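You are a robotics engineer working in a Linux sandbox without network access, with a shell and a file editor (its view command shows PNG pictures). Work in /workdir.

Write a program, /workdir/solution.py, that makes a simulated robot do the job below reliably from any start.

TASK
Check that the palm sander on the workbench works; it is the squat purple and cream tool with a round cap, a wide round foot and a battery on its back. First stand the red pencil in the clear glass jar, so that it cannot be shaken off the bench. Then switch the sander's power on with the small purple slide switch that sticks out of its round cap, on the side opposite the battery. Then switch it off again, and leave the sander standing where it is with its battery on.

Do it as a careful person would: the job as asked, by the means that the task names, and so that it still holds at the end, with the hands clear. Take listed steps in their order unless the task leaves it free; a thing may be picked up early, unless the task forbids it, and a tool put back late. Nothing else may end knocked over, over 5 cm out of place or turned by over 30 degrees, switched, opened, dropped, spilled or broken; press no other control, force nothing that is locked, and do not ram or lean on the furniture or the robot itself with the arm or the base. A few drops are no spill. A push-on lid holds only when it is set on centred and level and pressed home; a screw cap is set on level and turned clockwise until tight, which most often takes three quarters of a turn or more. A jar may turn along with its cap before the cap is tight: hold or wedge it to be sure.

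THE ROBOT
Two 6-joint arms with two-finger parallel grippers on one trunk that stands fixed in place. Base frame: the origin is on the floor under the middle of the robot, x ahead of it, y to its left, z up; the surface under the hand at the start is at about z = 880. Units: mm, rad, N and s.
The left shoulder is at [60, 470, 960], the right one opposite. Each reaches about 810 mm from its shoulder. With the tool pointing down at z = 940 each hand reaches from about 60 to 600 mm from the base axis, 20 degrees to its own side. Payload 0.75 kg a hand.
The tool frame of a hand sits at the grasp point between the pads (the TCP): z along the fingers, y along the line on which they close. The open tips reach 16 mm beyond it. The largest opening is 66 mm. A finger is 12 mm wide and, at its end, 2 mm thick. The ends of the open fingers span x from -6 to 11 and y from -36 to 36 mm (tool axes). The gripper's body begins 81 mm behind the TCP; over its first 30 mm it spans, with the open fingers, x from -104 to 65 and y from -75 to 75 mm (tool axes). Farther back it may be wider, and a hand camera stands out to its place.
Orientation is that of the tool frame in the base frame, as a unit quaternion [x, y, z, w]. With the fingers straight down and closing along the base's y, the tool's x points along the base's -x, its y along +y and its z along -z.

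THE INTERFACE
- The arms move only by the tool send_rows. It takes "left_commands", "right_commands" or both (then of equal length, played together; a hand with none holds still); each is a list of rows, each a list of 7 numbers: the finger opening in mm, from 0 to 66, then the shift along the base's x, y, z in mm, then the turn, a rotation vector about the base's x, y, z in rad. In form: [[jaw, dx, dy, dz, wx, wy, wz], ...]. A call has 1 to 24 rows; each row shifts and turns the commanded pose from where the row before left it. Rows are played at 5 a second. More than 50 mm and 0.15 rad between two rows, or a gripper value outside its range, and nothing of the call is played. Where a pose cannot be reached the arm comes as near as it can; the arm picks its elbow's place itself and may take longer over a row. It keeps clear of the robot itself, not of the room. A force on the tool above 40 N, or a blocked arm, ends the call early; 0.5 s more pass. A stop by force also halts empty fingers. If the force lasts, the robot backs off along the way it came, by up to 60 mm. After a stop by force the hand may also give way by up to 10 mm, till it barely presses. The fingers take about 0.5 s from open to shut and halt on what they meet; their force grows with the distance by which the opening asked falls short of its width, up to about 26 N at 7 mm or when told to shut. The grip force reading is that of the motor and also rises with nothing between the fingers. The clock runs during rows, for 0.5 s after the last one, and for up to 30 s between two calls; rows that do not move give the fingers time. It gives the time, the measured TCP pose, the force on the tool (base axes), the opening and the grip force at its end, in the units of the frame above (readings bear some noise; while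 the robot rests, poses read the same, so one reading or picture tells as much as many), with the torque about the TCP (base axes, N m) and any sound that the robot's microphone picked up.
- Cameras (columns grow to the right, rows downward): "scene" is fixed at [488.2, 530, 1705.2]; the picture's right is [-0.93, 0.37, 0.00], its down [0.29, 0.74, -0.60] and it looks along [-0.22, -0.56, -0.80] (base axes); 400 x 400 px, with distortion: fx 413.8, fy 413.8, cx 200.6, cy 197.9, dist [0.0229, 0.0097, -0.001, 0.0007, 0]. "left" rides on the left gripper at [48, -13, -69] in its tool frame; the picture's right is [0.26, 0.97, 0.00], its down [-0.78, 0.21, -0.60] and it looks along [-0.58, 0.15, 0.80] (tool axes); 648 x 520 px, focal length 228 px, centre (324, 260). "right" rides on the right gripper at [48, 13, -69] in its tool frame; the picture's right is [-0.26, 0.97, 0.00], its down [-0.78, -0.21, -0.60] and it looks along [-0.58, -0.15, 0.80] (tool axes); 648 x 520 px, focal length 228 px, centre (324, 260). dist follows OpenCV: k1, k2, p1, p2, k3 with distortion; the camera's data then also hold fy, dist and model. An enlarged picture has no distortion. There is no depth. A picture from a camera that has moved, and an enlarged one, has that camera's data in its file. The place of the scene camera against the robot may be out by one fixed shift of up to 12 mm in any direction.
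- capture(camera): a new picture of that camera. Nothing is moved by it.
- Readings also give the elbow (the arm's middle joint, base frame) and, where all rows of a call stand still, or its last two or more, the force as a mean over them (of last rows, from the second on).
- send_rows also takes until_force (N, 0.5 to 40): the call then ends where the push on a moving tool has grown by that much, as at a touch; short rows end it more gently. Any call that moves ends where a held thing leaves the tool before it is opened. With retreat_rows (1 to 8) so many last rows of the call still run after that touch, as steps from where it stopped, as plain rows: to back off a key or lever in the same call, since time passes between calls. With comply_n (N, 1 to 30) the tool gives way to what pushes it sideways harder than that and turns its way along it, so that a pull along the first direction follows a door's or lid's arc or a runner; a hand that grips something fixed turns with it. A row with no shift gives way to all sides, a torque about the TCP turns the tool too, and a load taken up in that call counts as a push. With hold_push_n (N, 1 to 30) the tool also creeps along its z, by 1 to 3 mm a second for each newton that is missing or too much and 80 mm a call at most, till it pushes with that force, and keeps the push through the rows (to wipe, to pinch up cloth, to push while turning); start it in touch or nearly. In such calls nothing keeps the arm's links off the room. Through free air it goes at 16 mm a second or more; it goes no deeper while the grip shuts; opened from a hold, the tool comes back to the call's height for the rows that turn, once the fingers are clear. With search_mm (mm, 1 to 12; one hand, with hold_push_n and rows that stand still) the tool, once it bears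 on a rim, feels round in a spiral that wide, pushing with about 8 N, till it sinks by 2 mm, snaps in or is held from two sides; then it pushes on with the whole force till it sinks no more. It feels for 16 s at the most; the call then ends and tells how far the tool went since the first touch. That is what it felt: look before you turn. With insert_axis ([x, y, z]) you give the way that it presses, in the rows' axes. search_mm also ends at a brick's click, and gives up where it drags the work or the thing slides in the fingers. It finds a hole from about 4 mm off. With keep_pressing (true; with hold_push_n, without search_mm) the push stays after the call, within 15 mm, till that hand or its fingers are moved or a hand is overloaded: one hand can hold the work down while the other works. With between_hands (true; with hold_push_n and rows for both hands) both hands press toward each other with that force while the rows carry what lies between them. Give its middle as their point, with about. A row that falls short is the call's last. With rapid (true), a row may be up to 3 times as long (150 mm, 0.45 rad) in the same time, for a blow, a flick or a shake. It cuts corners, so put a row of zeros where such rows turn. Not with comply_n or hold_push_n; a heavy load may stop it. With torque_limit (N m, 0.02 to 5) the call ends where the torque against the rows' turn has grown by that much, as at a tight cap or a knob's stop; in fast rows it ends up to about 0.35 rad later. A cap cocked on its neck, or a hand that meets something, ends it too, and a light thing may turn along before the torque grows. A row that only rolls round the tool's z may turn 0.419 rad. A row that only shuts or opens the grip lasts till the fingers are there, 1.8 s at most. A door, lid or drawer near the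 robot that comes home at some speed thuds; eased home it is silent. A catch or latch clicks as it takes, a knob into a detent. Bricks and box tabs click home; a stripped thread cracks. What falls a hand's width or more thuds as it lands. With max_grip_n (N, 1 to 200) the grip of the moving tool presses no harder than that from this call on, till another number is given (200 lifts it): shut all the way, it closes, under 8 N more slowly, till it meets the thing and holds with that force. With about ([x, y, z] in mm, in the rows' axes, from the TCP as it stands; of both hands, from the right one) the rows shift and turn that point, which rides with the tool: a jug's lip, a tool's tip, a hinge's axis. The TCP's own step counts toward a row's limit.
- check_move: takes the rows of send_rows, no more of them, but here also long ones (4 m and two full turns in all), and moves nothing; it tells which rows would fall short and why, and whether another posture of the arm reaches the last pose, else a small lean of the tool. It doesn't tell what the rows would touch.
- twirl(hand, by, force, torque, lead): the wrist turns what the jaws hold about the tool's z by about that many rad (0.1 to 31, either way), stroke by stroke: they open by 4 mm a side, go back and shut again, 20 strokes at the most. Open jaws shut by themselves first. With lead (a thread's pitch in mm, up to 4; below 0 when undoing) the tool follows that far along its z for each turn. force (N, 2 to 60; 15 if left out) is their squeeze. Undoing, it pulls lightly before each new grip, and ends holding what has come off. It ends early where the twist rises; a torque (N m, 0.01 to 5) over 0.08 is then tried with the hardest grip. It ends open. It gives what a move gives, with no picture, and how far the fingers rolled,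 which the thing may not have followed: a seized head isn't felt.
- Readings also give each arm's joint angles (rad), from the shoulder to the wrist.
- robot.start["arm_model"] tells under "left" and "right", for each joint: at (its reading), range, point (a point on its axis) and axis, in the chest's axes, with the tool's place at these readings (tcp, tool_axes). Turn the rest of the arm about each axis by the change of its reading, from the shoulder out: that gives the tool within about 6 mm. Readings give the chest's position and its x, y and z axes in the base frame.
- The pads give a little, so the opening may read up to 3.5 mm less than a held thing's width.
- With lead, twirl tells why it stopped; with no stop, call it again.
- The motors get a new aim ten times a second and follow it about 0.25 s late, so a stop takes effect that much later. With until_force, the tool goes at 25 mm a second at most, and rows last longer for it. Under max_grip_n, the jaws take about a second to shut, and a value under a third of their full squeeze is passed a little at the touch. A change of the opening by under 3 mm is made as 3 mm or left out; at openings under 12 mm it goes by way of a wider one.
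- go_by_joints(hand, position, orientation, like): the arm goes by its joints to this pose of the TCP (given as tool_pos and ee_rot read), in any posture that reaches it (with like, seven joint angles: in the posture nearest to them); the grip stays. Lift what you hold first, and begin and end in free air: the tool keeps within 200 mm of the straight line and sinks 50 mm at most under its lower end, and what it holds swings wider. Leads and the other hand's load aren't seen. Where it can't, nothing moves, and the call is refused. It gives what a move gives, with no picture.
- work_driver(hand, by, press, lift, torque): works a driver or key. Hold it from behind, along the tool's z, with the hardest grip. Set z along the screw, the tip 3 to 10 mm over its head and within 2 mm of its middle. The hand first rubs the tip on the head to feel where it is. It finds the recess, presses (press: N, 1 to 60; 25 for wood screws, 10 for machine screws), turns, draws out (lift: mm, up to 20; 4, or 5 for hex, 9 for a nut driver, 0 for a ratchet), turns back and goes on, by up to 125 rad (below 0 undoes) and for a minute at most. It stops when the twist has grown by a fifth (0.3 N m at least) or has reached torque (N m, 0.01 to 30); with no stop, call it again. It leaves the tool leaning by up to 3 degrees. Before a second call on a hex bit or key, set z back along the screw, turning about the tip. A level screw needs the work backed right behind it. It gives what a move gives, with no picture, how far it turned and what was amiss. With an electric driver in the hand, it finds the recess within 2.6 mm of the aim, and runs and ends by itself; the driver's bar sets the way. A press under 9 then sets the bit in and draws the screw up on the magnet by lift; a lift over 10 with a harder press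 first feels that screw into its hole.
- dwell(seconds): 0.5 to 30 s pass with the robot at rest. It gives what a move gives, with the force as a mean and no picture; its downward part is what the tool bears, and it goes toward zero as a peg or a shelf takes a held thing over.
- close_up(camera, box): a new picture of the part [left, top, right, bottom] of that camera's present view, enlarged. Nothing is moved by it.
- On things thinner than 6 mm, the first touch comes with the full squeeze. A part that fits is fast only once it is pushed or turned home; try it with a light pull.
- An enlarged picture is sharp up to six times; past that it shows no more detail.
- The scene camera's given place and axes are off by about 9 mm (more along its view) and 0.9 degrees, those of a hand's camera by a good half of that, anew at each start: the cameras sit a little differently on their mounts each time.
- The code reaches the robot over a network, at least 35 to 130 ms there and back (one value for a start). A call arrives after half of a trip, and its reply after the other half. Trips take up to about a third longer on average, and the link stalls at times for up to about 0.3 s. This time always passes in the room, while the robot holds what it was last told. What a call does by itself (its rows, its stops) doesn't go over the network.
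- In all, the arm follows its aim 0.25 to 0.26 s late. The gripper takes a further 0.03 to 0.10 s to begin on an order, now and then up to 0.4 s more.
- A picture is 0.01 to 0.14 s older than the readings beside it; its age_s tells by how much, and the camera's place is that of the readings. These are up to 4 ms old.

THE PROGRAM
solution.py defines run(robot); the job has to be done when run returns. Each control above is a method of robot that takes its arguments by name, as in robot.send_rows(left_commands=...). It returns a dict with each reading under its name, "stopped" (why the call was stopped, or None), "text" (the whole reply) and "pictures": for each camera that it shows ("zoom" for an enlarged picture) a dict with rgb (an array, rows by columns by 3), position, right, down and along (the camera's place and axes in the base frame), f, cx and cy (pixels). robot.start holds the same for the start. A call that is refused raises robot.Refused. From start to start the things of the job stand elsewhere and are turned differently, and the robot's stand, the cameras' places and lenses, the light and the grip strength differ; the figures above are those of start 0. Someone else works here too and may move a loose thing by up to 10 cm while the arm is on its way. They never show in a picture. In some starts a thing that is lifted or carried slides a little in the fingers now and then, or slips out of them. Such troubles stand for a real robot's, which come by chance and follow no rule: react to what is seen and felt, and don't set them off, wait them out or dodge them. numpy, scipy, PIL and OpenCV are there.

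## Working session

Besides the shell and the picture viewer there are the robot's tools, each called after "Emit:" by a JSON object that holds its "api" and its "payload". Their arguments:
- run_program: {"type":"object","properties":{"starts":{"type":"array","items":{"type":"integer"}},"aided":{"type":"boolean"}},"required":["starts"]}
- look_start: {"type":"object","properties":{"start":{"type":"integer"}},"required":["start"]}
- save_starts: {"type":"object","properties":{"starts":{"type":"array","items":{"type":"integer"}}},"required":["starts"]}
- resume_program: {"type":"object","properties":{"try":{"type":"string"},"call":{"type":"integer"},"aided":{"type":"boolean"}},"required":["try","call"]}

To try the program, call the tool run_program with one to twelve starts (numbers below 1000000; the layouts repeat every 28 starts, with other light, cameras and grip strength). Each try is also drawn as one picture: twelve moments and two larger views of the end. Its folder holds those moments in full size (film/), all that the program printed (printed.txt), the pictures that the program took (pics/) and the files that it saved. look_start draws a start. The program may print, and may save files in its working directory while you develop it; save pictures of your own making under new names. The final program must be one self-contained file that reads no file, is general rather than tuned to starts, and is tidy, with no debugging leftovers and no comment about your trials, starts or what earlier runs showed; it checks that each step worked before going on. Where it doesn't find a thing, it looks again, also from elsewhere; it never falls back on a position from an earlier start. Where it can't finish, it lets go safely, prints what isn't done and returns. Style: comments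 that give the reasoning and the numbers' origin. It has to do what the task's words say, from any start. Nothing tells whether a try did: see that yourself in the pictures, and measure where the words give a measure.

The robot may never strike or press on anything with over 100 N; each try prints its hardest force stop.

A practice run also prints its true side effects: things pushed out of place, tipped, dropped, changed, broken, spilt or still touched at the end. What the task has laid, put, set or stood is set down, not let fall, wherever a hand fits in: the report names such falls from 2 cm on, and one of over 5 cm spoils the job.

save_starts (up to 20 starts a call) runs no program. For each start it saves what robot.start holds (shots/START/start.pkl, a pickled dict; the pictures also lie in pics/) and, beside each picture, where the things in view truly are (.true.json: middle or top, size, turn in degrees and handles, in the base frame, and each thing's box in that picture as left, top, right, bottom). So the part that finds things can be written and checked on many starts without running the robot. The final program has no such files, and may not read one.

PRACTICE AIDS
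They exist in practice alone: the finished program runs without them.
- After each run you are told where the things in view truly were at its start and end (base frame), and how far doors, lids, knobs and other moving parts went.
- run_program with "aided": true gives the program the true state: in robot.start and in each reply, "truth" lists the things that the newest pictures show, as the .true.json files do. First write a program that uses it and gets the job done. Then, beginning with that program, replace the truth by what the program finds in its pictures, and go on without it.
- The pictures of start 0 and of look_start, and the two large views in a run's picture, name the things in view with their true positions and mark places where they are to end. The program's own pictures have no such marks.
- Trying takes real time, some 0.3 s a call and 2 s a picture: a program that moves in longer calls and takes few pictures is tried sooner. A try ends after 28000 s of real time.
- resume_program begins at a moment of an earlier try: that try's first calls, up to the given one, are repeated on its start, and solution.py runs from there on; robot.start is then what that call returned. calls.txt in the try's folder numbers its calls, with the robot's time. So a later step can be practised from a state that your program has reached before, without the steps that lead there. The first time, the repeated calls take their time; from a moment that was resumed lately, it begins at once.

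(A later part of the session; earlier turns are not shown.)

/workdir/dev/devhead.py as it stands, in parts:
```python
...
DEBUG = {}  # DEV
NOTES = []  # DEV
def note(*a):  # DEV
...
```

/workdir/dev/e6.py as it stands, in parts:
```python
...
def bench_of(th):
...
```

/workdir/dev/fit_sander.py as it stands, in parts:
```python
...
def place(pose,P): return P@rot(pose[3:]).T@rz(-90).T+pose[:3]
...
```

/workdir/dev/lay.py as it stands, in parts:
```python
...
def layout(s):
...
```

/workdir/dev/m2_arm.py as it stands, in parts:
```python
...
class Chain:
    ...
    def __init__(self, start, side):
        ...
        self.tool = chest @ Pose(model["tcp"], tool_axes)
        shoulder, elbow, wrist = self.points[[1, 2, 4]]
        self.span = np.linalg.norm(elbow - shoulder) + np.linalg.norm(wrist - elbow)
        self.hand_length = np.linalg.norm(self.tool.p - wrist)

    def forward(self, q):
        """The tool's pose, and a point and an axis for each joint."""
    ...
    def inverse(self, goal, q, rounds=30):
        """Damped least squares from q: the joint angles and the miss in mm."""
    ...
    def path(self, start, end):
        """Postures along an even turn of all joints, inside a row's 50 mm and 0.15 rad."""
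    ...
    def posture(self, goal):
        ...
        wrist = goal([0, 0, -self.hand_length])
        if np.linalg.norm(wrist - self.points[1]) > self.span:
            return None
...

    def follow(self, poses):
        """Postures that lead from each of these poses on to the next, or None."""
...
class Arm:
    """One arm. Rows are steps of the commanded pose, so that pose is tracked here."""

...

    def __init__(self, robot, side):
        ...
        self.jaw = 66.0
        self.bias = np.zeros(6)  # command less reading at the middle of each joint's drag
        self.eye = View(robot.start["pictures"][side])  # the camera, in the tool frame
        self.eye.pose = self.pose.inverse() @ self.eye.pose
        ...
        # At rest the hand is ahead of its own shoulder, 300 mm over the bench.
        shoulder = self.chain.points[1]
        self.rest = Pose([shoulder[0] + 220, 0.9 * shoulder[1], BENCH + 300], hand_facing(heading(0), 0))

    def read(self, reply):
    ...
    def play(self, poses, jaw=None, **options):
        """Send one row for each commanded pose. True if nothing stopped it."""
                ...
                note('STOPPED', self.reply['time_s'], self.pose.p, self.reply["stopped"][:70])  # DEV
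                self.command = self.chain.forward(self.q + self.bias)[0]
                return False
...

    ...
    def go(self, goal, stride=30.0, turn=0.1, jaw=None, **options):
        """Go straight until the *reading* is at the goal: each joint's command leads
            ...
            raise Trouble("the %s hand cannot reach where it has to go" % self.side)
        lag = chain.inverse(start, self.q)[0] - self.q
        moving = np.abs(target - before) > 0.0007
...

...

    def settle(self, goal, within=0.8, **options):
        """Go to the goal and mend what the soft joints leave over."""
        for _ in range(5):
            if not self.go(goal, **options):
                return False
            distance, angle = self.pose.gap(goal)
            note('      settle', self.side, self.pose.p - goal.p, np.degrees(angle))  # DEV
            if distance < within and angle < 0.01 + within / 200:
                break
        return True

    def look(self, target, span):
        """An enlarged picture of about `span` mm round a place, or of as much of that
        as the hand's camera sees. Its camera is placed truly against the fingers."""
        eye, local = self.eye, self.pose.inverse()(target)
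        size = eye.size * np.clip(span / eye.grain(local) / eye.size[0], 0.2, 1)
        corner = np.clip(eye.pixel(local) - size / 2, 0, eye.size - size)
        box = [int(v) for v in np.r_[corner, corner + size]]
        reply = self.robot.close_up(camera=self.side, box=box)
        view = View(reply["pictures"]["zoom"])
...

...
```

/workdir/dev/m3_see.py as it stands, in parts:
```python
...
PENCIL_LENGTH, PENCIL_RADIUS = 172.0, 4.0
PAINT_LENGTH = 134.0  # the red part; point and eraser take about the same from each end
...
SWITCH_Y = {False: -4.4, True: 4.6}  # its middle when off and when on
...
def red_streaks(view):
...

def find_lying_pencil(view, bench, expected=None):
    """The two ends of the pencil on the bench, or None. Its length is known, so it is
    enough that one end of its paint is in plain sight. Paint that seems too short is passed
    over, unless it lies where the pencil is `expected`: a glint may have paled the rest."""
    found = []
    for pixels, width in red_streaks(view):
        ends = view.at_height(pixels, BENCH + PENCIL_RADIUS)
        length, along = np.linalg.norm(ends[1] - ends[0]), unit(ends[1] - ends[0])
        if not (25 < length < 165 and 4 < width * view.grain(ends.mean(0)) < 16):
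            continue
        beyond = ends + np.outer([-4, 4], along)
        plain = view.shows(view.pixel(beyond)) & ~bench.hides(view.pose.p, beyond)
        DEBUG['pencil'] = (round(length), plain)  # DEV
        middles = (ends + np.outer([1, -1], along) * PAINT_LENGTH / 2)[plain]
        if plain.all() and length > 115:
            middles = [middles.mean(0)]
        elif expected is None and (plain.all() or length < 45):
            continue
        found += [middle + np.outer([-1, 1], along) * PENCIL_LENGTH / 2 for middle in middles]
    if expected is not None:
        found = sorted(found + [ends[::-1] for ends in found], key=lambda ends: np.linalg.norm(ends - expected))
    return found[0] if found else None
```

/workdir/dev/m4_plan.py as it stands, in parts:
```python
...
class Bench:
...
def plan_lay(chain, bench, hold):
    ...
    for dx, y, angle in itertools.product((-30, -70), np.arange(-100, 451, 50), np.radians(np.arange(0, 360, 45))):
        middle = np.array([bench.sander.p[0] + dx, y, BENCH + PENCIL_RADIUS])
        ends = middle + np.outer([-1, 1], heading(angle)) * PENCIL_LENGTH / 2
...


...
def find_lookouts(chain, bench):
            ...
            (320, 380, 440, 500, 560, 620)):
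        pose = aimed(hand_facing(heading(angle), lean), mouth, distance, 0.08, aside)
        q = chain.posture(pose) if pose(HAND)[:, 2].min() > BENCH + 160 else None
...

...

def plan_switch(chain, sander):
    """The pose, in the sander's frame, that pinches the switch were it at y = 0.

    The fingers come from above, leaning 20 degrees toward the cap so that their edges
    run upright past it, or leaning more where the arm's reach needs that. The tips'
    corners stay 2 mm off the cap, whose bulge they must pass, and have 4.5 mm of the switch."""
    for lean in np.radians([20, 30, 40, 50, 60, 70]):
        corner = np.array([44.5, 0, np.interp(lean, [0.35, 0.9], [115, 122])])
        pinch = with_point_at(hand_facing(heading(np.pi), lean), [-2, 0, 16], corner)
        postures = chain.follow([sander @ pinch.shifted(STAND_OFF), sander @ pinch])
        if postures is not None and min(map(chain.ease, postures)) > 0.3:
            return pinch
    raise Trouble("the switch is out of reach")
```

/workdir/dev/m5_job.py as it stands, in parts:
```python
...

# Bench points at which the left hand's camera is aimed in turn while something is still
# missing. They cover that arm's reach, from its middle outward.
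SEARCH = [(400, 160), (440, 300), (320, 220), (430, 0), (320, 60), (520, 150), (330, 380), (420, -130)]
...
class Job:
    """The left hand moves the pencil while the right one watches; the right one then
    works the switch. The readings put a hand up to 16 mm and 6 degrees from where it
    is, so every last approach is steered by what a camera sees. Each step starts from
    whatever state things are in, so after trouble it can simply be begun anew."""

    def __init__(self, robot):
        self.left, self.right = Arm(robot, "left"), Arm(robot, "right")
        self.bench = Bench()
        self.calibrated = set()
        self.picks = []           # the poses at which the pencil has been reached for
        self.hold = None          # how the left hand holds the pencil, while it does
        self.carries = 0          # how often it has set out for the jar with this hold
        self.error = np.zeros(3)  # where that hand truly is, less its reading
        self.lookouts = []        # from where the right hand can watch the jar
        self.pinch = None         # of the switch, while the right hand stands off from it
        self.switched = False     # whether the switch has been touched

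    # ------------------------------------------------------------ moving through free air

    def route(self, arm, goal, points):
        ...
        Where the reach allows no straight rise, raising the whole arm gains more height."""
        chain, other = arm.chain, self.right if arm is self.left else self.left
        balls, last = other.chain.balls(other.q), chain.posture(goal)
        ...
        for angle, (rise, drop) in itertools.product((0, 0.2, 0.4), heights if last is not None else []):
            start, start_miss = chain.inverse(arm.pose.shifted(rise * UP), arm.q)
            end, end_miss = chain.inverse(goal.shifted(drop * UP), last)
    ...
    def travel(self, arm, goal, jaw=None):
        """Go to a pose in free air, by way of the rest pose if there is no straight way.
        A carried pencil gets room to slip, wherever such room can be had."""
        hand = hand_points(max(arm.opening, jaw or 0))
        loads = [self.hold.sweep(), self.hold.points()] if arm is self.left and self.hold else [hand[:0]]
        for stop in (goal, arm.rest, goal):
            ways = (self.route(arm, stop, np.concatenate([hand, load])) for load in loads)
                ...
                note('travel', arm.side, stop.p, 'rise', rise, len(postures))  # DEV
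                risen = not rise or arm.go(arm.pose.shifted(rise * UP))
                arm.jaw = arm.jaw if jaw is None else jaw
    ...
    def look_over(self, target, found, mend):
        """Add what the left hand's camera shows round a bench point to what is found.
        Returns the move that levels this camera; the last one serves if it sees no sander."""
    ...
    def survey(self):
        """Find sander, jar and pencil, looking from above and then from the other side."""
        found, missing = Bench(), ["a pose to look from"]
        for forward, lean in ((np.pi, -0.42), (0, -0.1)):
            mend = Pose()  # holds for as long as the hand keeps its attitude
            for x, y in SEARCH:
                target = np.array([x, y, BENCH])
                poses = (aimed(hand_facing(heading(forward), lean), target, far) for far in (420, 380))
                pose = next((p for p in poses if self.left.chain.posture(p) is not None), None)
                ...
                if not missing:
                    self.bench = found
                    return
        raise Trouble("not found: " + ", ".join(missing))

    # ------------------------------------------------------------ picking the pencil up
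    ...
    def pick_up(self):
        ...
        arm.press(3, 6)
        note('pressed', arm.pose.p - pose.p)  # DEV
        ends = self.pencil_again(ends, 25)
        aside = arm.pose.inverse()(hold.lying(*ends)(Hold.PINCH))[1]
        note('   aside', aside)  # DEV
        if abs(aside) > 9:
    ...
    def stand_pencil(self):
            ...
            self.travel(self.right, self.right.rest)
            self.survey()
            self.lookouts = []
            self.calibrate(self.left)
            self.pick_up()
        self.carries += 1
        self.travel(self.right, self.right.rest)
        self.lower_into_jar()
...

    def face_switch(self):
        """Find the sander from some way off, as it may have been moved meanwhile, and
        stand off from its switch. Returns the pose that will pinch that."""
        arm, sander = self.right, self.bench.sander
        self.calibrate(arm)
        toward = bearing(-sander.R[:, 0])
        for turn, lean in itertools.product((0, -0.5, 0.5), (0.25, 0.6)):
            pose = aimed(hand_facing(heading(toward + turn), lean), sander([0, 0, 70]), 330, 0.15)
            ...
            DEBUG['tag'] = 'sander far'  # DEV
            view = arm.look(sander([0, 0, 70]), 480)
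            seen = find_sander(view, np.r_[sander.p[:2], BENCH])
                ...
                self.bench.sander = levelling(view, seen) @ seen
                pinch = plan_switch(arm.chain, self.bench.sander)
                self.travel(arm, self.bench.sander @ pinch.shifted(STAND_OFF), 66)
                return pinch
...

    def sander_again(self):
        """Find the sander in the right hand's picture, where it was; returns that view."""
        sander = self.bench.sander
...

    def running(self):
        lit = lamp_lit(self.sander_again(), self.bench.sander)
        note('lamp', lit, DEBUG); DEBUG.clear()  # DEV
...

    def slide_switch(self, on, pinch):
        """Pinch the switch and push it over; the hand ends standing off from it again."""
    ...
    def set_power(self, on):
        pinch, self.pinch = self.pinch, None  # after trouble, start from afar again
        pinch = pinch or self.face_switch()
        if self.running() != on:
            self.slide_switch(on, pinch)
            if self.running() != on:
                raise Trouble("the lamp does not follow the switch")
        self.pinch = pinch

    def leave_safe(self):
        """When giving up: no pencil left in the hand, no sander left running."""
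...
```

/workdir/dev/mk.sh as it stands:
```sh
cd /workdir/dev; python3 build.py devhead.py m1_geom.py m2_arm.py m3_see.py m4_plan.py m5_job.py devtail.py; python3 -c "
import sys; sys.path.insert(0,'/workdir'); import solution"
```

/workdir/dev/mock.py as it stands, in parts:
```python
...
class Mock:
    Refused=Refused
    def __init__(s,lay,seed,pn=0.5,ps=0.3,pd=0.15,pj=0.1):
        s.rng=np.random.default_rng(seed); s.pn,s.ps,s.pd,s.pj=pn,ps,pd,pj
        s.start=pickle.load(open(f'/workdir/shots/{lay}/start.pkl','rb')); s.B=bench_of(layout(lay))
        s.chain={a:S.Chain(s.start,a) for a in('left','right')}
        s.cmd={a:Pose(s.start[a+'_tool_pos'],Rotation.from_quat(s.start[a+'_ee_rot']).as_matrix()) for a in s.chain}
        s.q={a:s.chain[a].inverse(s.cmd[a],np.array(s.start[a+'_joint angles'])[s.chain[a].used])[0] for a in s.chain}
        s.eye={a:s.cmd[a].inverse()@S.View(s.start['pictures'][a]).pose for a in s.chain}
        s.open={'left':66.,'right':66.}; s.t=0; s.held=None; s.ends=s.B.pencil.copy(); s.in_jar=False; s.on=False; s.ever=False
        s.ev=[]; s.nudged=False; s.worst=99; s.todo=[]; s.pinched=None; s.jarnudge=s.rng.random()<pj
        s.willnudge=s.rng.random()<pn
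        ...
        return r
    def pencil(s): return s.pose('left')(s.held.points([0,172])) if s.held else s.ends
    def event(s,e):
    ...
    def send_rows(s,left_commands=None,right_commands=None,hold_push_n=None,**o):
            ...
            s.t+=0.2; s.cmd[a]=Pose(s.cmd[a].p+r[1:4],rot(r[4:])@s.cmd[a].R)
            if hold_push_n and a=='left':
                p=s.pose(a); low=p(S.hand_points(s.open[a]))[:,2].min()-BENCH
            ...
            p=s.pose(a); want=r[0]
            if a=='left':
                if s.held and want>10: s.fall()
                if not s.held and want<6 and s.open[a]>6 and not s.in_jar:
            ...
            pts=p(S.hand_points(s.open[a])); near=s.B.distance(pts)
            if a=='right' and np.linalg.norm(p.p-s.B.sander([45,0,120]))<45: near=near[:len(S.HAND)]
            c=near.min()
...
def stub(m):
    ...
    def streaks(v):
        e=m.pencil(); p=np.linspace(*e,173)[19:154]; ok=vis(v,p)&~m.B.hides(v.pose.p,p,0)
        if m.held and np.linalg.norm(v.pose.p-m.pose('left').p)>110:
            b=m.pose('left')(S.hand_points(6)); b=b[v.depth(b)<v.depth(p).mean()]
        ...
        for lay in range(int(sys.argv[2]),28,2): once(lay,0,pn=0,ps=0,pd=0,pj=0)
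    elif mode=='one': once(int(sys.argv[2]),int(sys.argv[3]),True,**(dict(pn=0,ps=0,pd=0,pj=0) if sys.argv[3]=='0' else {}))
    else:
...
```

```bash
cd /workdir/runs && grep -A7 -m1 'travel right \[ 435.9   71.6' 013_start119/notes.txt | cut -c1-150; cd ../dev && python3 - <<'E'
import re
s=open('m2_arm.py').read()
old=s[s.index("    def settle("):s.index("    def look(")]
new='''    def settle(self, goal, within=0.8, **options):
        """Go to the goal and mend what the soft joints leave over. False if something is
        in the way: each further go would press on it harder, so the arm eases off."""
        bias = self.bias
        for _ in range(5):
            before = self.pose
            if not self.go(goal, **options):
                return False
            distance, angle = self.pose.gap(goal)
            note('      settle', self.side, self.pose.p - goal.p, np.degrees(angle))  # DEV
            if distance < within and angle < 0.01 + within / 200:
                break
            if distance > 12 and self.pose.gap(before)[0] < 0.2 * distance:
                note('BLOCKED')  # DEV
                self.bias = bias
                return self.go(self.pose) and distance < 20
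        return True

'''
s=s.replace(old,new)
s=s.replace('''        shoulder = self.chain.points[1]
        self.rest = Pose([shoulder[0] + 220, 0.9 * shoulder[1], BENCH + 300], hand_facing(heading(0), 0))
''','''        x, y, _ = self.chain.shoulder
        self.rest = Pose([x + 220, 0.9 * y, BENCH + 300], hand_facing(heading(0), 0))
''')
s=s.replace('''        shoulder, elbow, wrist = self.points[[1, 2, 4]]
        self.span = np.linalg.norm(elbow - shoulder) + np.linalg.norm(wrist - elbow)
''','''        self.shoulder, elbow, wrist = self.points[[1, 2, 4]]
        self.sign = np.sign(self.shoulder[1])  # mirrors y for the right arm
        self.span = np.linalg.norm(elbow - self.shoulder) + np.linalg.norm(wrist - elbow)
''')
s=s.replace("np.linalg.norm(wrist - self.points[1]) > self.span","np.linalg.norm(wrist - self.shoulder) > self.span")
open('m2_arm.py','w').write(s)

s=open('m4_plan.py').read()
s=s.replace("middle = np.array([bench.sander.p[0] + dx, y, BENCH + PENCIL_RADIUS])","middle = np.array([bench.sander.p[0] + dx, chain.sign * y, BENCH + PENCIL_RADIUS])")
s=s.replace("pose = aimed(hand_facing(heading(angle), lean), mouth, distance, 0.08, aside)","pose = aimed(hand_facing(heading(-chain.sign * angle), lean), mouth, distance, 0.08, aside)")
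old=s[s.index("def plan_switch"):]
new='''def plan_switch(chain, sander):
    """How easily this arm works the switch (0 if it cannot), and the pose in the sander's
    frame that pinches the switch were it at y = 0.

    The fingers come from above, leaning 20 degrees toward the cap so that their edges
    run upright past it, or leaning more where that keeps the elbow well bent. The tips'
    corners stay 2 mm off the cap, whose bulge they must pass, and have 4.5 mm of the switch."""
    found = [(0, None)]
    for lean in np.radians([20, 30, 40, 50, 60, 70]):
        corner = np.array([44.5, 0, np.interp(lean, [0.35, 0.9], [115, 122])])
        pinch = with_point_at(hand_facing(heading(np.pi), lean), [-2, 0, 16], corner)
        postures = chain.follow([sander @ pinch.shifted(STAND_OFF), sander @ pinch])
        if postures is not None:
            found.append((min(*map(chain.ease, postures), 0.47) - 0.05 * lean, pinch))
    return max(found, key=lambda way: way[0])
'''
s=s.replace(old,new)
open('m4_plan.py','w').write(s)

s=open('m5_job.py').read()
s=s.replace('''        self.left, self.right = Arm(robot, "left"), Arm(robot, "right")
''','''        self.arms = Arm(robot, "left"), Arm(robot, "right")
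        self.holder, self.watcher = self.arms
''')
s=s.replace("self.right if arm is self.left else self.left","self.other(arm)")
s=s.replace("self.left","self.holder").replace("self.right","self.watcher")
s=s.replace("for arm in (self.holder, self.watcher):","for arm in self.arms:")
s=s.replace('''    # ------------------------------------------------------------ moving through free air
''','''    def other(self, arm):
        return self.arms[arm is self.arms[0]]

    # ------------------------------------------------------------ moving through free air
''')
s=s.replace('''    """The left hand moves the pencil while the right one watches; the right one then
    works the switch. The readings put a hand up to 16 mm and 6 degrees from where it
    is, so every last approach is steered by what a camera sees. Each step starts from
    whatever state things are in, so after trouble it can simply be begun anew."""''','''    """The hand on the jar's side moves the pencil while the other one watches; the one
    with the easier reach then works the switch. The readings put a hand up to 16 mm and
    6 degrees from where it is, so every last approach is steered by what a camera sees.
    Each step starts from whatever state things are in, so after trouble it is begun anew."""''')
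s=s.replace("# how the left hand holds the pencil, while it does","# how the holder holds the pencil, while it does")
s=s.replace("# from where the right hand can watch the jar","# from where the watcher can see the jar")
s=s.replace("        self.pinch = None         # of the switch, while the right hand stands off from it\n","        self.stance = None        # the arm and its pinch, while it stands off from the switch\n")
s=s.replace('''# Bench points at which the left hand's camera is aimed in turn while something is still
# missing. They cover that arm's reach, from its middle outward.''','''# Bench points at which a hand's camera is aimed in turn while something is still missing.
# They cover the left arm's reach from its middle outward, and are mirrored for the right.''')
s=s.replace("Add what the left hand's camera shows","Add what the holder's camera shows")
s=s.replace('''                target = np.array([x, y, BENCH])
''','''                target = np.array([x, self.holder.chain.sign * y, BENCH])
''')
s=s.replace('''        """Find sander, jar and pencil, looking from above and then from the other side."""
        found, missing = Bench(), ["a pose to look from"]
''','''        """Find sander, jar and pencil, looking from above and then from the far side.
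        If something stays missing, the next survey is the other arm's."""
        found, missing = Bench(), ["a pose to look from"]
        self.travel(self.watcher, self.watcher.rest)
''')
s=s.replace('''                    self.bench = found
                    return
        raise Trouble("not found''','''                    self.bench = found
                    return
        self.holder, self.watcher = self.watcher, self.holder
        raise Trouble("not found''')
s=s.replace('''            self.travel(self.watcher, self.watcher.rest)
            self.survey()
            self.lookouts = []
''','''            self.survey()
            self.lookouts = []
            if self.holder.chain.sign * self.bench.jar[1] < 0:
                self.holder, self.watcher = self.watcher, self.holder
                self.travel(self.watcher, self.watcher.rest)
''')
s=s.replace("risen = not rise or arm.go(arm.pose.shifted(rise * UP))","risen = not rise or arm.settle(arm.pose.shifted(rise * UP), within=15)")
s=s.replace('''        note('pressed', arm.pose.p - pose.p)  # DEV
''','''        note('pressed', arm.pose.p - pose.p)  # DEV
        if arm.pose.p[2] - pose.p[2] > 10 + JAW_WIDE / 2 * abs(hold.roll):
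            raise Trouble("the hand has met something above the pencil")
''')
a=s.index("    def face_switch"); b=s.index("    def leave_safe")
t=s[a:b]
t=t.replace('''        stand off from its switch. Returns the pose that will pinch that."""
        arm, sander = self.watcher, self.bench.sander
        self.calibrate(arm)
''','''        stand off from its switch. Returns the arm and the pose that will pinch that."""
        sander = self.bench.sander
        arm = max(self.arms, key=lambda arm: plan_switch(arm.chain, sander)[0])
        self.travel(self.other(arm), self.other(arm).rest)
        self.calibrate(arm)
''')
t=t.replace('''                pinch = plan_switch(arm.chain, self.bench.sander)
''','''                _, pinch = plan_switch(arm.chain, self.bench.sander)
                if pinch is None:
                    raise Trouble("the switch is out of reach")
''').replace("                return pinch\n","                return arm, pinch\n")
t=t.replace('''    def sander_again(self):
        """Find the sander in the right hand's picture,''','''    def sander_again(self, arm):
        """Find the sander in this hand's picture,''').replace("self.watcher.look","arm.look").replace("self.watcher.pose","arm.pose")
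t=t.replace("def running(self):","def running(self, arm):").replace("self.sander_again()","self.sander_again(arm)").replace("self.running()","self.running(arm)")
t=t.replace("def slide_switch(self, on, pinch):","def slide_switch(self, arm, pinch, on):").replace('''        arm, bench = self.watcher, self.bench
        pinch = pinch.shifted([0, SWITCH_Y[not on], 0])''','''        bench, pinch = self.bench, pinch.shifted([0, SWITCH_Y[not on], 0])''')
t=t.replace('''        pinch, self.pinch = self.pinch, None  # after trouble, start from afar again
        pinch = pinch or self.face_switch()
''','''        stance, self.stance = self.stance, None  # after trouble, start from afar again
        arm, pinch = stance or self.face_switch()
''').replace("self.slide_switch(on, pinch)","self.slide_switch(arm, pinch, on)").replace("        self.pinch = pinch\n","        self.stance = arm, pinch\n")
s=s[:a]+t+s[b:]
s=s.replace('''        A carried pencil gets room to slip, wherever such room can be had."""
''','''        A carried pencil gets room to slip, wherever such room can be had."""
        if np.all(np.less(arm.pose.gap(goal), (6, 0.05))) and jaw in (None, arm.jaw):
            return
''')
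s=s.replace('''        if self.watcher.pose.gap(place.pose)[0] > 15:
            self.travel(self.watcher, place.pose, 66)
''','''        self.travel(self.watcher, place.pose, 66)
''')
open('m5_job.py','w').write(s)

s=open('mock.py').read()
s=s.replace("def pencil(s): return s.pose('left')(","def pencil(s): return s.pose(s.by)(").replace("s.ev=[];","s.by='left'; s.ev=[];")
s=s.replace("if hold_push_n and a=='left':","if hold_push_n and np.linalg.norm(s.pose(a).p-s.B.sander([45,0,120]))>30:")
s=s.replace("            if a=='left':\n                if s.held and want>10","            if not s.held: s.by=a\n            if a==s.by and np.linalg.norm(p.p-s.B.sander([45,0,120]))>30:\n                if s.held and want>10")
s=s.replace("if a=='right' and np.linalg.norm(p.p-s.B.sander","if np.linalg.norm(p.p-s.B.sander").replace("m.pose('left')","m.pose(m.by)")
s=s.replace("s.B=bench_of(layout(lay))\n","""s.B=bench_of(layout(lay))
        if mirror: s.B.jar[1]*=-1; s.B.pencil[:,1]*=-1; s.B.sander=Pose(s.B.sander.p*[1,-1,1],s.B.sander.R.T)
        s.B.sander=Pose(s.B.sander.p,rot(yaw*UP)@s.B.sander.R)
""").replace("pj=0.1):","pj=0.1,mirror=False,yaw=0):")
s=s.replace("    elif mode=='one'","""    elif mode=='other':
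        for lay in range(int(sys.argv[2]),28,2): once(lay,0,pn=0,ps=0,pd=0,pj=0,mirror=lay%4<2,yaw=0 if lay%4<2 else lay*0.9)
    elif mode=='one'""")
open('mock.py','w').write(s)
E
sh mk.sh; grep -n "left\|right" m5_job.py; export OMP_NUM_THREADS=1 OPENBLAS_NUM_THREADS=1; (python3 mock.py other 0 > c0.txt 2>&1 &  python3 mock.py other 1 > c1.txt 2>&1; wait); cat c0.txt c1.txt | cut -c1-200
```

```text
travel right [ 435.9   71.6 1131.8] rise 0
      settle right [-9.6  9.2 -9.8] 2.20
      settle right [  3.    1.7 -15.6] 1.35
      settle right [-1.1 -0.6  7.2] 0.96
      settle right [-1.3 -1.6  9.1] 0.73
      settle right [ 1.5 -0.7 -1.7] 0.47
  look 15 watch right t 133.90 [ 437.4   70.9 1130.1] open 66.00
   jar True elev 24.72 dist 320.64 {'jar': [(0.5, 0.67, 15, 5)]}
6:# They cover the left arm's reach from its middle outward, and are mirrored for the right.
25:        self.arms = Arm(robot, "left"), Arm(robot, "right")
185:        # The tips must be right on the bench to get below the pencil's middle.
285:            useless.append(place)  # and the places right beside it will be no better
336:        upright = Hold(PENCIL_LENGTH / 2, 0)
337:        tool = with_point_at(hand_facing(heading(0), np.pi / 2), upright.end, bench.jar + JAR_FLOOR * UP)
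342:            seen, error = self.watch(tool, upright)
451:        """When giving up: no pencil left in the hand, no sander left running."""
ok  0 0 t 182 cpu 2 [] ['not found: jar']
Not done: switch the sander on; switch the sander off (the sander is not found again).
FAIL 2 0 t 100 cpu 2 [] ['the sander is not found again', 'the sander is not found again', 'the sander is not found again', 'the sander is not found again', 'the sander is not found again', 'the sande
ok  4 0 t 149 cpu 2 [] []
ok  6 0 t 145 cpu 2 [] []
ok  8 0 t 159 cpu 2 [] []
ok  10 0 t 146 cpu 2 [] []
ok  12 0 t 152 cpu 2 [] []
ok  14 0 t 149 cpu 2 [] []
ok  16 0 t 152 cpu 2 [] []
ok  18 0 t 143 cpu 2 [] []
ok  20 0 t 173 cpu 2 [] ['not found: jar']
Not done: switch the sander on; switch the sander off (the sander is not found again).
FAIL 22 0 t 90 cpu 2 [] ['the sander is not found again', 'the sander is not found again', 'the sander is not found again', 'the sander is not found again', 'the sander is not found again', 'the sande
ok  24 0 t 147 cpu 2 [] []
ok  26 0 t 145 cpu 2 [] []
ok  1 0 t 187 cpu 2 [] ['not found: jar']
Not done: switch the sander on; switch the sander off (the switch is out of reach).
FAIL 3 0 t 111 cpu 2 [] ['the switch is out of reach', 'the switch is out of reach', 'the switch is out of reach', 'the switch is out of reach', 'the switch is out of reach', 'the switch is out of rea
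ok  5 0 t 141 cpu 2 [] []
ok  7 0 t 151 cpu 2 [] []
ok  9 0 t 154 cpu 2 [] []
ok  11 0 t 145 cpu 1 [] []
ok  13 0 t 154 cpu 2 [] []
Not done: switch the sander on; switch the sander off (the sander is not found again).
FAIL 15 0 t 101 cpu 2 [] ['the sander is not found again', 'the sander is not found again', 'the sander is not found again', 'the sander is not found again', 'the sander is not found again', 'the sand
ok  17 0 t 145 cpu 2 [] []
ok  19 0 t 144 cpu 1 [] []
ok  21 0 t 183 cpu 2 [] ['not found: jar']
Not done: switch the sander on; switch the sander off (the sander is not found again).
FAIL 23 0 t 99 cpu 2 [] ['the sander is not found again', 'the sander is not found again', 'the sander is not found again', 'the sander is not found again', 'the sander is not found again', 'the sande
ok  25 0 t 158 cpu 2 [] []
ok  27 0 t 140 cpu 2 [] []
```

```bash
cd /workdir/dev && sed -i 's/for turn, lean in itertools.product((0, -0.5, 0.5), (0.25, 0.6)):/for turn, lean in itertools.product((0, -0.5, 0.5, -1.2, 1.2, -2, 2), (0.25, 0.6)):/' m5_job.py && sh mk.sh; export OMP_NUM_THREADS=1 OPENBLAS_NUM_THREADS=1; python3 - <<'E'
from mock import *
for yaw in np.radians(np.arange(0,360,30)): print(round(np.degrees(yaw))-90,end=' '); once(2,0,pn=0,ps=0,pd=0,pj=0,yaw=yaw)
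E
(python3 mock.py mc 500 600 > c0.txt 2>&1 &  python3 mock.py mc 600 700 > c1.txt 2>&1; wait); cat c0.txt c1.txt | grep -c '^ok'; cat c0.txt c1.txt | grep -E 'FAIL|HIT|short|jump|REFUSED|Error|line ' | cut -c1-250 | head -50
```

```text
-90 ok  2 0 t 145 cpu 3 [] []
-60 ok  2 0 t 144 cpu 3 [] []
-30 Not done: switch the sander on; switch the sander off (the switch is out of reach).
FAIL 2 0 t 113 cpu 3 [] ['the switch is out of reach', 'the switch is out of reach', 'the switch is out of reach', 'the switch is out of reach', 'the switch is out of reach', 'the switch is out of reach', 'the switch is out of reach']
0 Not done: switch the sander on; switch the sander off (the switch is out of reach).
FAIL 2 0 t 112 cpu 3 [] ['the switch is out of reach', 'the switch is out of reach', 'the switch is out of reach', 'the switch is out of reach', 'the switch is out of reach', 'the switch is out of reach', 'the switch is out of reach']
30 Not done: switch the sander on; switch the sander off (the switch is out of reach).
FAIL 2 0 t 112 cpu 3 [] ['the switch is out of reach', 'the switch is out of reach', 'the switch is out of reach', 'the switch is out of reach', 'the switch is out of reach', 'the switch is out of reach', 'the switch is out of reach']
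60 ok  2 0 t 154 cpu 3 ['HIT standing pencil'] []
90 Not done: draw the hands back (the left hand was stopped on its way).
ok  2 0 t 154 cpu 3 ['HIT standing pencil'] ['the left hand was stopped on its way', 'the left hand was stopped on its way']
120 ok  2 0 t 149 cpu 3 ['jump left 0.4'] []
150 Not done: draw the hands back (the left hand was stopped on its way).
ok  2 0 t 153 cpu 3 [] ['the left hand was stopped on its way', 'the left hand was stopped on its way']
180 ok  2 0 t 152 cpu 3 [] []
210 ok  2 0 t 150 cpu 3 [] []
240 ok  2 0 t 147 cpu 3 [] []
199
ok  8 512 t 143 cpu 2 ['slip 0.20', 'HIT pencil-bench'] []
FAIL 0 532 t 135 cpu 1 ['nudge'] ['the pencil is no longer where it lay', 'the pencil is no longer where it lay', 'the pencil is no longer where it lay', 'the pencil is no longer where it lay', 'the pencil is no longer where it lay', 'the pencil is n
ok  17 549 t 167 cpu 5 ['jar nudge', 'slip 0.40', 'HIT pencil-bench'] ['the jar does not stay in its place']
ok  2 562 t 196 cpu 3 ['nudge', 'slip -0.30', 'HIT pencil-jar'] ['the pencil is no longer where it lay']
ok  8 568 t 158 cpu 3 ['slip 0.85', 'HIT pencil-bench'] ['the pencil has slipped far in the finger']
ok  27 643 t 230 cpu 4 ['nudge', 'jar nudge', 'HIT left hand -9'] ['the pencil is no longer where it lay', 'the pencil is no longer where it lay', 'the pencil cannot be brought to the jar ']
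ok  14 686 t 215 cpu 4 ['slip-out', 'drop 226', 'HIT pencil-jar'] ['the pencil is not in the fingers']
ok  23 695 t 276 cpu 7 ['nudge', 'jar nudge', 'slip 0.85', 'HIT pencil-bench'] ['the pencil is no longer where it lay', 'the pencil is no longer where it lay', 'the pencil is no longer where it lay', 'the pencil is no longer where it lay', 'the penci
```

```bash
cd /workdir/dev && export OMP_NUM_THREADS=1 OPENBLAS_NUM_THREADS=1; python3 - <<'E' | tail -22 | cut -c1-200
from mock import *
once(2,0,pn=0,ps=0,pd=0,pj=0,yaw=np.radians(240)); print('\n'.join(S.NOTES[-18:]))
E
for a in "0 532" "23 695" ; do echo "== $a"; python3 mock.py one $a | cut -c1-150 | grep -E '^(##|pick|TROU|survey|stage|pressed|   pencil)' | uniq | head -22 | tail -16; done
```

```text
Not done: draw the hands back (the left hand was stopped on its way).
ok  2 0 t 153 cpu 3 [] ['the left hand was stopped on its way', 'the left hand was stopped on its way']
   slide [2.1 2.9 4.6] [] []
   slide [4.2 5.8 9. ] [] []
   slide [ 6.3  8.8 13.4] ['heard a click'] []
      settle left [ 1.4 -0.6 12.9] 0.30
      settle left [-0.7  1.5  0.2] 0.13
      settle left [ 0.8 -2.6 -0.3] 0.09
  look 26 sander left t 142.60 [ 325.5  -44.4 1074.8] open 66.00
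   sander (array([400., -80., 880.]), array([  0.,   0., 150.]), 'tip', array([ 76.9,   6.4, 179.4])) {}
lamp False {}
travel left [ 279.8  423.  1180. ] rise 40 1
      settle left [ 2.5 -3.6  3.5] 0.37
      settle left [ -9.6   2.2 -22.9] 2.55
BLOCKED
TROUBLE the left hand was stopped on its way
travel left [ 279.8  423.  1180. ] rise 0 1
      settle left [-10.4   2.3 -22.7] 2.53
BLOCKED
TROUBLE the left hand was stopped on its way
== 0 532
TROUBLE the pencil is no longer where it lay
survey [450. -30. 880.] [456. 293. 880.] [468.9 108.2 884. ] {'pencil': (134, array([ True,  True]))}
pick 155 22.92 0.20 [0. 0. 0.]
   pencil [ 0.  0.  0. -0. -0.  0.] {'pencil': (134, array([ True, False]))}
   pencil None {'pencil': (115, array([False, False]))}
TROUBLE the pencil is no longer where it lay
survey [450. -30. 880.] [456. 293. 880.] [468.9 108.2 884. ] {'pencil': (134, array([ True,  True]))}
pick 155 22.92 0.20 [0. 0. 0.]
   pencil [ 0.  0.  0. -0. -0.  0.] {'pencil': (134, array([ True, False]))}
   pencil None {'pencil': (115, array([False, False]))}
TROUBLE the pencil is no longer where it lay
survey [450. -30. 880.] [456. 293. 880.] [468.9 108.2 884. ] {'pencil': (134, array([ True,  True]))}
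pick 155 22.92 0.20 [0. 0. 0.]
   pencil [-0. -0.  0. -0.  0.  0.] {'pencil': (134, array([ True, False]))}
   pencil None {'pencil': (115, array([False, False]))}
TROUBLE the pencil is no longer where it lay
== 23 695
TROUBLE the pencil is no longer where it lay
survey [400. -80. 880.] [388. 242. 880.] [331.5  30.7 884. ] {'pencil': (119, array([ True, False]))}
pick 139 11.46 0.50 [0. 0. 0.]
   pencil [0. 0. 0. 0. 0. 0.] {'pencil': (122, array([False,  True]))}
   pencil None {'pencil': (97, array([False, False]))}
TROUBLE the pencil is no longer where it lay
survey [400. -80. 880.] [388. 242. 880.] [331.5  30.7 884. ] {'pencil': (118, array([ True, False]))}
pick 139 11.46 0.25 [0. 0. 0.]
   pencil [ 0. -0.  0.  0. -0.  0.] {'pencil': (134, array([False,  True]))}
   pencil None {'pencil': (101, array([False, False]))}
TROUBLE the pencil is no longer where it lay
survey [400. -80. 880.] [388. 242. 880.] [331.5  30.7 884. ] {'pencil': (119, array([ True, False]))}
pick 139 22.92 0.50 [0. 0. 0.]
   pencil [0. 0. 0. 0. 0. 0.] {'pencil': (133, array([ True, False]))}
   pencil None {'pencil': (108, array([False, False]))}
TROUBLE the pencil is no longer where it lay
```

```bash
cd /workdir/dev && python3 - <<'E'
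s=open('m3_see.py').read()
old=s[s.index("def find_lying_pencil"):]
new='''def find_lying_pencil(view, bench, expected=None):
    """The two ends of the pencil on the bench, or None. Its length is known, so it is
    enough that one end of its paint is in plain sight. Where it is `expected`, any part
    of the paint will do, for fingers, sander or a glint may hide the rest."""
    found = []
    for pixels, width in red_streaks(view):
        ends = view.at_height(pixels, BENCH + PENCIL_RADIUS)
        length, along = np.linalg.norm(ends[1] - ends[0]), unit(ends[1] - ends[0])
        shortest = 45 if expected is None else 25
        if not (shortest < length < 165 and 4 < width * view.grain(ends.mean(0)) < 16):
            continue
        beyond = ends + np.outer([-4, 4], along)
        plain = view.shows(view.pixel(beyond)) & ~bench.hides(view.pose.p, beyond)
        DEBUG['pencil'] = (round(length), plain)  # DEV
        runs = np.array([PAINT_LENGTH / 2, length - PAINT_LENGTH / 2])  # from ends[0] to the middle
        if plain.sum() == 1 or length > 120:
            run = runs[plain].mean() if plain.any() else runs.mean()
        elif expected is not None:
            run = np.clip((expected.mean(0) - ends[0]) @ along, runs[1], runs[0])
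        else:
            continue
        found.append(ends[0] + np.outer(run + np.array([-0.5, 0.5]) * PENCIL_LENGTH, along))
    if expected is not None:
        found = sorted(found + [ends[::-1] for ends in found], key=lambda ends: np.linalg.norm(ends - expected))
    return found[0] if found else None
'''
s=s.replace(old,new); open('m3_see.py','w').write(s)
E
sh mk.sh; export OMP_NUM_THREADS=1 OPENBLAS_NUM_THREADS=1; python3 - <<'E' | tail -22 | cut -c1-200
from mock import *
import mock
np.set_printoptions(precision=2,suppress=True,linewidth=200)
sw=S.Arm.swing
def swing(self,t):
    q=self.q; r=sw(self,t); print(self.side,q,t,self.q,self.bias); return r
S.Arm.swing=swing
once(2,0,pn=0,ps=0,pd=0,pj=0,yaw=np.radians(240))
E
for a in "0 532" "23 695" ; do python3 mock.py one $a | grep -E '^(ok|FAIL)' | cut -c1-250; done; grep -h -o "'pencil': ([0-9]*, array(\[ True,  True" ../runs/01[0-5]*/notes.txt | grep -o '[0-9]*,' | sort -n | uniq -c | paste - - - - - - - -
```

```text
right [1.04 0.32 0.73 0.   2.1  1.04] [ 0.21 -0.36  1.53  0.    1.98  0.21] [ 0.21 -0.36  1.53  0.    1.98  0.21] [0. 0. 0. 0. 0. 0.]
left [-0.   -0.32  1.52 -0.    1.95 -0.  ] [ 1.12  0.06  1.05 -0.39  1.82 -2.16] [ 1.12  0.05  1.05 -0.39  1.82 -2.16] [0. 0. 0. 0. 0. 0.]
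left [ 1.12  0.05  1.05 -0.39  1.82 -2.16] [ 0.35 -0.31  2.02  0.    1.43  0.35] [ 0.35 -0.31  2.02  0.    1.43  0.35] [ 0.  0. -0.  0.  0.  0.]
left [ 0.35 -0.31  2.02  0.    1.43  0.35] [ 0.83 -0.28  1.93 -0.12  1.33 -2.5 ] [ 0.83 -0.28  1.93 -0.12  1.33 -2.5 ] [ 0. -0.  0.  0.  0.  0.]
left [ 0.83 -0.28  1.8  -0.12  1.46 -2.52] [ 0.45  0.49  0.72  1.41  1.71 -1.23] [ 0.45  0.49  0.72  1.41  1.71 -1.23] [ 0. -0.  0.  0. -0. -0.]
right [ 0.21 -0.36  1.53  0.    1.98  0.21] [ 0.68  0.26  0.98  0.57  1.4  -0.84] [ 0.68  0.25  0.99  0.57  1.4  -0.84] [ 0. -0.  0.  0.  0.  0.]
right [ 0.68  0.25  0.99  0.57  1.4  -0.84] [ 1.4   0.25  1.   -0.56  1.39  0.83] [ 1.4   0.25  1.   -0.56  1.39  0.83] [ 0.  0. -0.  0.  0.  0.]
right [ 1.4   0.25  1.   -0.56  1.39  0.83] [ 0.68  0.26  0.98  0.57  1.4  -0.84] [ 0.68  0.25  0.99  0.57  1.4  -0.84] [ 0. -0.  0.  0.  0.  0.]
right [ 0.68  0.25  0.99  0.57  1.4  -0.84] [ 1.4   0.25  1.   -0.56  1.39  0.83] [ 1.4   0.25  1.   -0.56  1.39  0.83] [ 0.  0. -0.  0.  0.  0.]
left [ 0.33  0.47  1.31  1.33  1.72 -1.82] [ 0.21 -0.36  1.53  0.    1.98  0.21] [ 0.21 -0.36  1.53  0.    1.98  0.21] [-0. -0.  0.  0.  0. -0.]
right [ 1.4   0.25  1.   -0.56  1.39  0.83] [ 0.68  0.26  0.98  0.57  1.4  -0.84] [ 0.68  0.25  0.99  0.57  1.4  -0.84] [ 0. -0.  0.  0.  0.  0.]
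right [ 0.68  0.25  0.99  0.57  1.4  -0.84] [ 0.21 -0.36  1.53  0.    1.98  0.21] [ 0.21 -0.36  1.53  0.    1.98  0.21] [ 0.  0. -0.  0.  0.  0.]
left [ 0.21 -0.36  1.53  0.    1.98  0.21] [ 1.3   0.33  0.89 -0.41  1.47  0.72] [ 1.3   0.33  0.89 -0.41  1.48  0.72] [-0. -0.  0.  0. -0.  0.]
left [ 1.3   0.33  0.89 -0.41  1.48  0.72] [ 1.19  0.51  0.88 -0.32  1.34  0.68] [ 1.19  0.5   0.88 -0.32  1.34  0.68] [-0.  0.  0.  0. -0.  0.]
left [ 1.2   0.67  0.44 -0.32  1.6   0.6 ] [ 0.21 -0.36  1.53  0.    1.98  0.21] [ 0.21 -0.42  1.65 -0.    1.91  0.25] [ 0.   -0.07  0.21 -0.   -0.13  0.04]
left [ 0.21 -0.45  1.77 -0.    1.86  0.29] [ 0.21 -0.36  1.53  0.    1.98  0.21] [ 0.21 -0.42  1.65 -0.    1.91  0.25] [ 0.   -0.07  0.21 -0.   -0.13  0.04]
Not done: draw the hands back (the left hand was stopped on its way).
ok  2 0 t 153 cpu 3 [] ['the left hand was stopped on its way', 'the left hand was stopped on its way']
ok  0 532 t 156 cpu 2 ['nudge'] ['the pencil is no longer where it lay']
ok  23 695 t 177 cpu 3 ['nudge', 'jar nudge'] ['the pencil is no longer where it lay', 'the jar does not stay in its place']
    122 ,	      1 46,	      1 47,	      1 48,	      1 50,	      1 51,	      1 53,	      2 58,
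      2 100,	      1 102,	      1 110,	      2 112,	      1 114,	      3 115,	      1 121,	      1 127,
      2 128,	      1 129,	      1 130,	     11 131,	     16 132,	     14 133,	     19 134,	     19 135,
      7 136,	      1 137,	      1 139,	      4 141,	      2 142,	      2 143,	      2 144,	
```

```bash
cd /workdir/dev && python3 - <<'E'
import pickle,glob
L=pickle.load(open('/workdir/runs/015_start123/log.pkl','rb'))
for e in L:
    if e['tag']=='hover' and e['reply']['left_tool_pos'][2]<905: print(e['reply']['text'][:1500]); print(list(e['reply'])); break
E
grep -h -i "STOPPED" ../runs/01*/notes.txt | head; head -c 900 ../runs/015_start119/calls.txt; grep -n -i "stop" ../runs/013_start110/calls.txt ../runs/015_start119/calls.txt | head -3
```

```text
time_s: 81.1
left_tool_pos: [442.7, 99.0, 903.6]
left_ee_rot: [0.611, 0.745, 0.252, 0.091]
left_ft_force: [-6.5, 7.0, 10.9]
left_mean force: [-8.77, 10.93, 9.02]
left_moment: [0.21, 0.41, 0.07]
left_opening: 29.6
left_finger_force: 0.0
left_joint angles: [0.963, 0.649, 0.0, 1.22, -0.567, 1.281, -0.243]
left_elbow: [189.9, 282.2, 1163.0]
right_tool_pos: [281.2, -421.8, 1179.9]
right_ee_rot: [0.001, 1.0, 0.0, 0.0]
right_ft_force: [-2.5, 0.3, -1.3]
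right_mean force: [-2.43, -0.71, -1.17]
right_moment: [0.03, -0.01, 0.0]
right_opening: 66.0
right_finger_force: 0.1
right_joint angles: [0.215, -0.358, 0.0, 1.525, 0.0, 1.976, 0.216]
right_elbow: [12.1, -480.8, 1262.0]
left joints allow a turn about the tool's z of: [2.793, -3.142]
chest position: [-0.2, 0.1, 960.0]
chest axes: [[1.0, 0.0, 0.0003], [0.0, 1.0, -0.0001], [-0.0003, 0.0001, 1.0]]
['stopped', 'text', 'time_s', 'left_tool_pos', 'left_ee_rot', 'left_ft_force', 'left_mean force', 'left_moment', 'left_opening', 'left_finger_force', 'left_joint angles', 'left_elbow', 'right_tool_pos', 'right_ee_rot', 'right_ft_force', 'right_mean force', 'right_moment', 'right_opening', 'right_finger_force', 'right_joint angles', 'right_elbow', "left joints allow a turn about the tool's z of", 'chest position', 'chest axes', 'truth', 'pictures']
STOPPED time_s: 41.0
stopped in row 1 (left hand): the force on the tool passed its limit at 40 N (the readings are from after the stop); the commanded pose is now the measured one
STOPPED time_s: 143.2
stopped in row 1 (right hand): the force on the tool passed its limit at 40 N (the readings are from after the stop); the commanded pose is now the measured one
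STOPPED time_s: 49.2
stopped in row 7 (left hand): the held thing left the tool; the commanded pose is now the measured one
STOPPED time_s: 77.3
stopped in row 5 (left hand): the held thing left the tool; the commanded pose is now the measured one
TROUBLE the left hand was stopped on its way
STOPPED 84.50 [ 264.8   74.4 1069.3] stopped in row 6 (left hand): the held thing left the tool; the comman
1 3.0 s send_rows
2 3.9 s send_rows
3 4.9 s send_rows
4 10.3 s send_rows
5 11.5 s send_rows
6 12.5 s send_rows
7 13.4 s send_rows
8 13.5 s close_up
9 13.9 s close_up
10 19.3 s send_rows
11 20.7 s send_rows
12 21.6 s send_rows
13 22.6 s send_rows
14 23.8 s send_rows
15 23.8 s close_up
16 25.2 s send_rows
17 25.2 s close_up
18 29.9 s send_rows
19 30.9 s send_rows
20 31.8 s send_rows
21 31.9 s close_up
22 33.6 s send_rows
23 34.6 s send_rows
24 34.6 s close_up
25 36.0 s send_rows
26 37.0 s send_rows
27 37.0 s close_up
28 37.8 s send_rows
29 38.7 s send_rows
30 40.3 s send_rows
31 45.7 s send_rows
32 50.0 s send_rows
33 50.9 s send_rows
34 51.9 s send_rows
35 51.9 s close_up
36 52.3 s close_up
37 57.9 s send_rows
38 61.9 s send_rows
39 62.8 s send_rows
40 63.8 s send_rows
41 63.8 s close_up
42 65.6 s send_rows
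43 66.5 s send_rows
44 66.6 s close_up
45 68.0 s send_rows
46 68.9 s send_rows
47 
```

```bash
cd /workdir/dev && cp -r . /tmp/dev_v2 && python3 - <<'E'
s=open('m2_arm.py').read()
s=s.replace('''    """One arm. Rows are steps of the commanded pose, so that pose is tracked here."""''','''    """One arm. Rows are steps of the commanded pose, which no reply tells; so it is
    tracked here, and taken afresh from the readings after each move through free air."""''')
s=s.replace("        self.bias = np.zeros(6)  # command less reading at the middle of each joint's drag\n","")
s=s.replace("self.command = self.chain.forward(self.q + self.bias)[0]","self.command = self.pose  # as the robot sets it after a stop")
old=s[s.index("        lag = chain.inverse(start, self.q)[0] - self.q"):s.index("    def look(")]
new='''        lag = np.clip(chain.inverse(start, self.q)[0] - self.q, -self.DRAG / 2, self.DRAG / 2)
        moving = np.abs(target - before) > 0.0007
        lead = np.where(moving, np.sign(target - before) * self.DRAG, lag)
        end = chain.forward(target + lead)[0]
        distance, angle = start.gap(end)
        count = int(max(distance / stride, angle / turn)) + 1
        poses = [start.toward(end, (i + 1) / count) for i in range(count)]
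        if not self.play(poses + [end], jaw, **options):
            return False
        self.command = chain.forward(np.where(moving, self.q, target) + lead)[0]
        return True

    def swing(self, target):
        """Turn all joints evenly to a posture; no wrist can flip on such a way."""
        start = self.chain.inverse(self.command, self.q)[0]
        end = target + np.sign(target - self.q) * self.DRAG
        return self.play([self.chain.forward(q)[0] for q in self.chain.path(start, end)])

    def settle(self, goal, within=0.8, **options):
        """Go to the goal and mend what the soft joints leave over. False if something is
        in the way: each further go would press on it harder, so the last two are taken back."""
        for number in range(5):
            before = self.pose
            if not self.go(goal, **options):
                return False
            distance, angle = self.pose.gap(goal)
            note('      settle', self.side, self.pose.p - goal.p, np.degrees(angle))  # DEV
            if distance < within and angle < 0.01 + within / 200:
                break
            if number and distance > 12 and self.pose.gap(before)[0] < 0.2 * distance:
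                note('BLOCKED')  # DEV
                return self.go(self.pose.shifted(2 * (self.pose.p - goal.p))) and distance < 20
        return True

'''
s=s.replace(old,new)
open('m2_arm.py','w').write(s)
E
grep -n bias m*.py | grep -v mock; sh mk.sh; export OMP_NUM_THREADS=1 OPENBLAS_NUM_THREADS=1; python3 - <<'E'
from mock import *
for yaw in np.radians([150,180,240]): print(round(np.degrees(yaw))-90,end=' '); once(2,0,pn=0,ps=0,pd=0,pj=0,yaw=yaw)
E
(python3 mock.py mc 700 760 > c0.txt 2>&1 &  python3 mock.py mc 760 820 > c1.txt 2>&1; wait); cat c0.txt c1.txt | grep -c '^ok'; cat c0.txt c1.txt | grep -E 'FAIL|HIT|short|jump|REFUSED|Error|line |stopped' | cut -c1-250 | head -50
```

```text
60 ok  2 0 t 152 cpu 3 ['HIT standing pencil'] []
90 ok  2 0 t 149 cpu 3 ['HIT standing pencil'] []
150 ok  2 0 t 149 cpu 3 [] []
120
ok  13 741 t 186 cpu 3 ['nudge', 'slip 0.85', 'HIT pencil-jar'] ['the pencil is no longer where it lay']
ok  5 789 t 182 cpu 4 ['nudge', 'jar nudge', 'slip 0.85', 'HIT pencil-bench', 'slip-out', 'fell into jar 30'] ['the pencil is no longer where it lay', 'the jar does not stay in its place', 'the pencil is not in the fingers']
```

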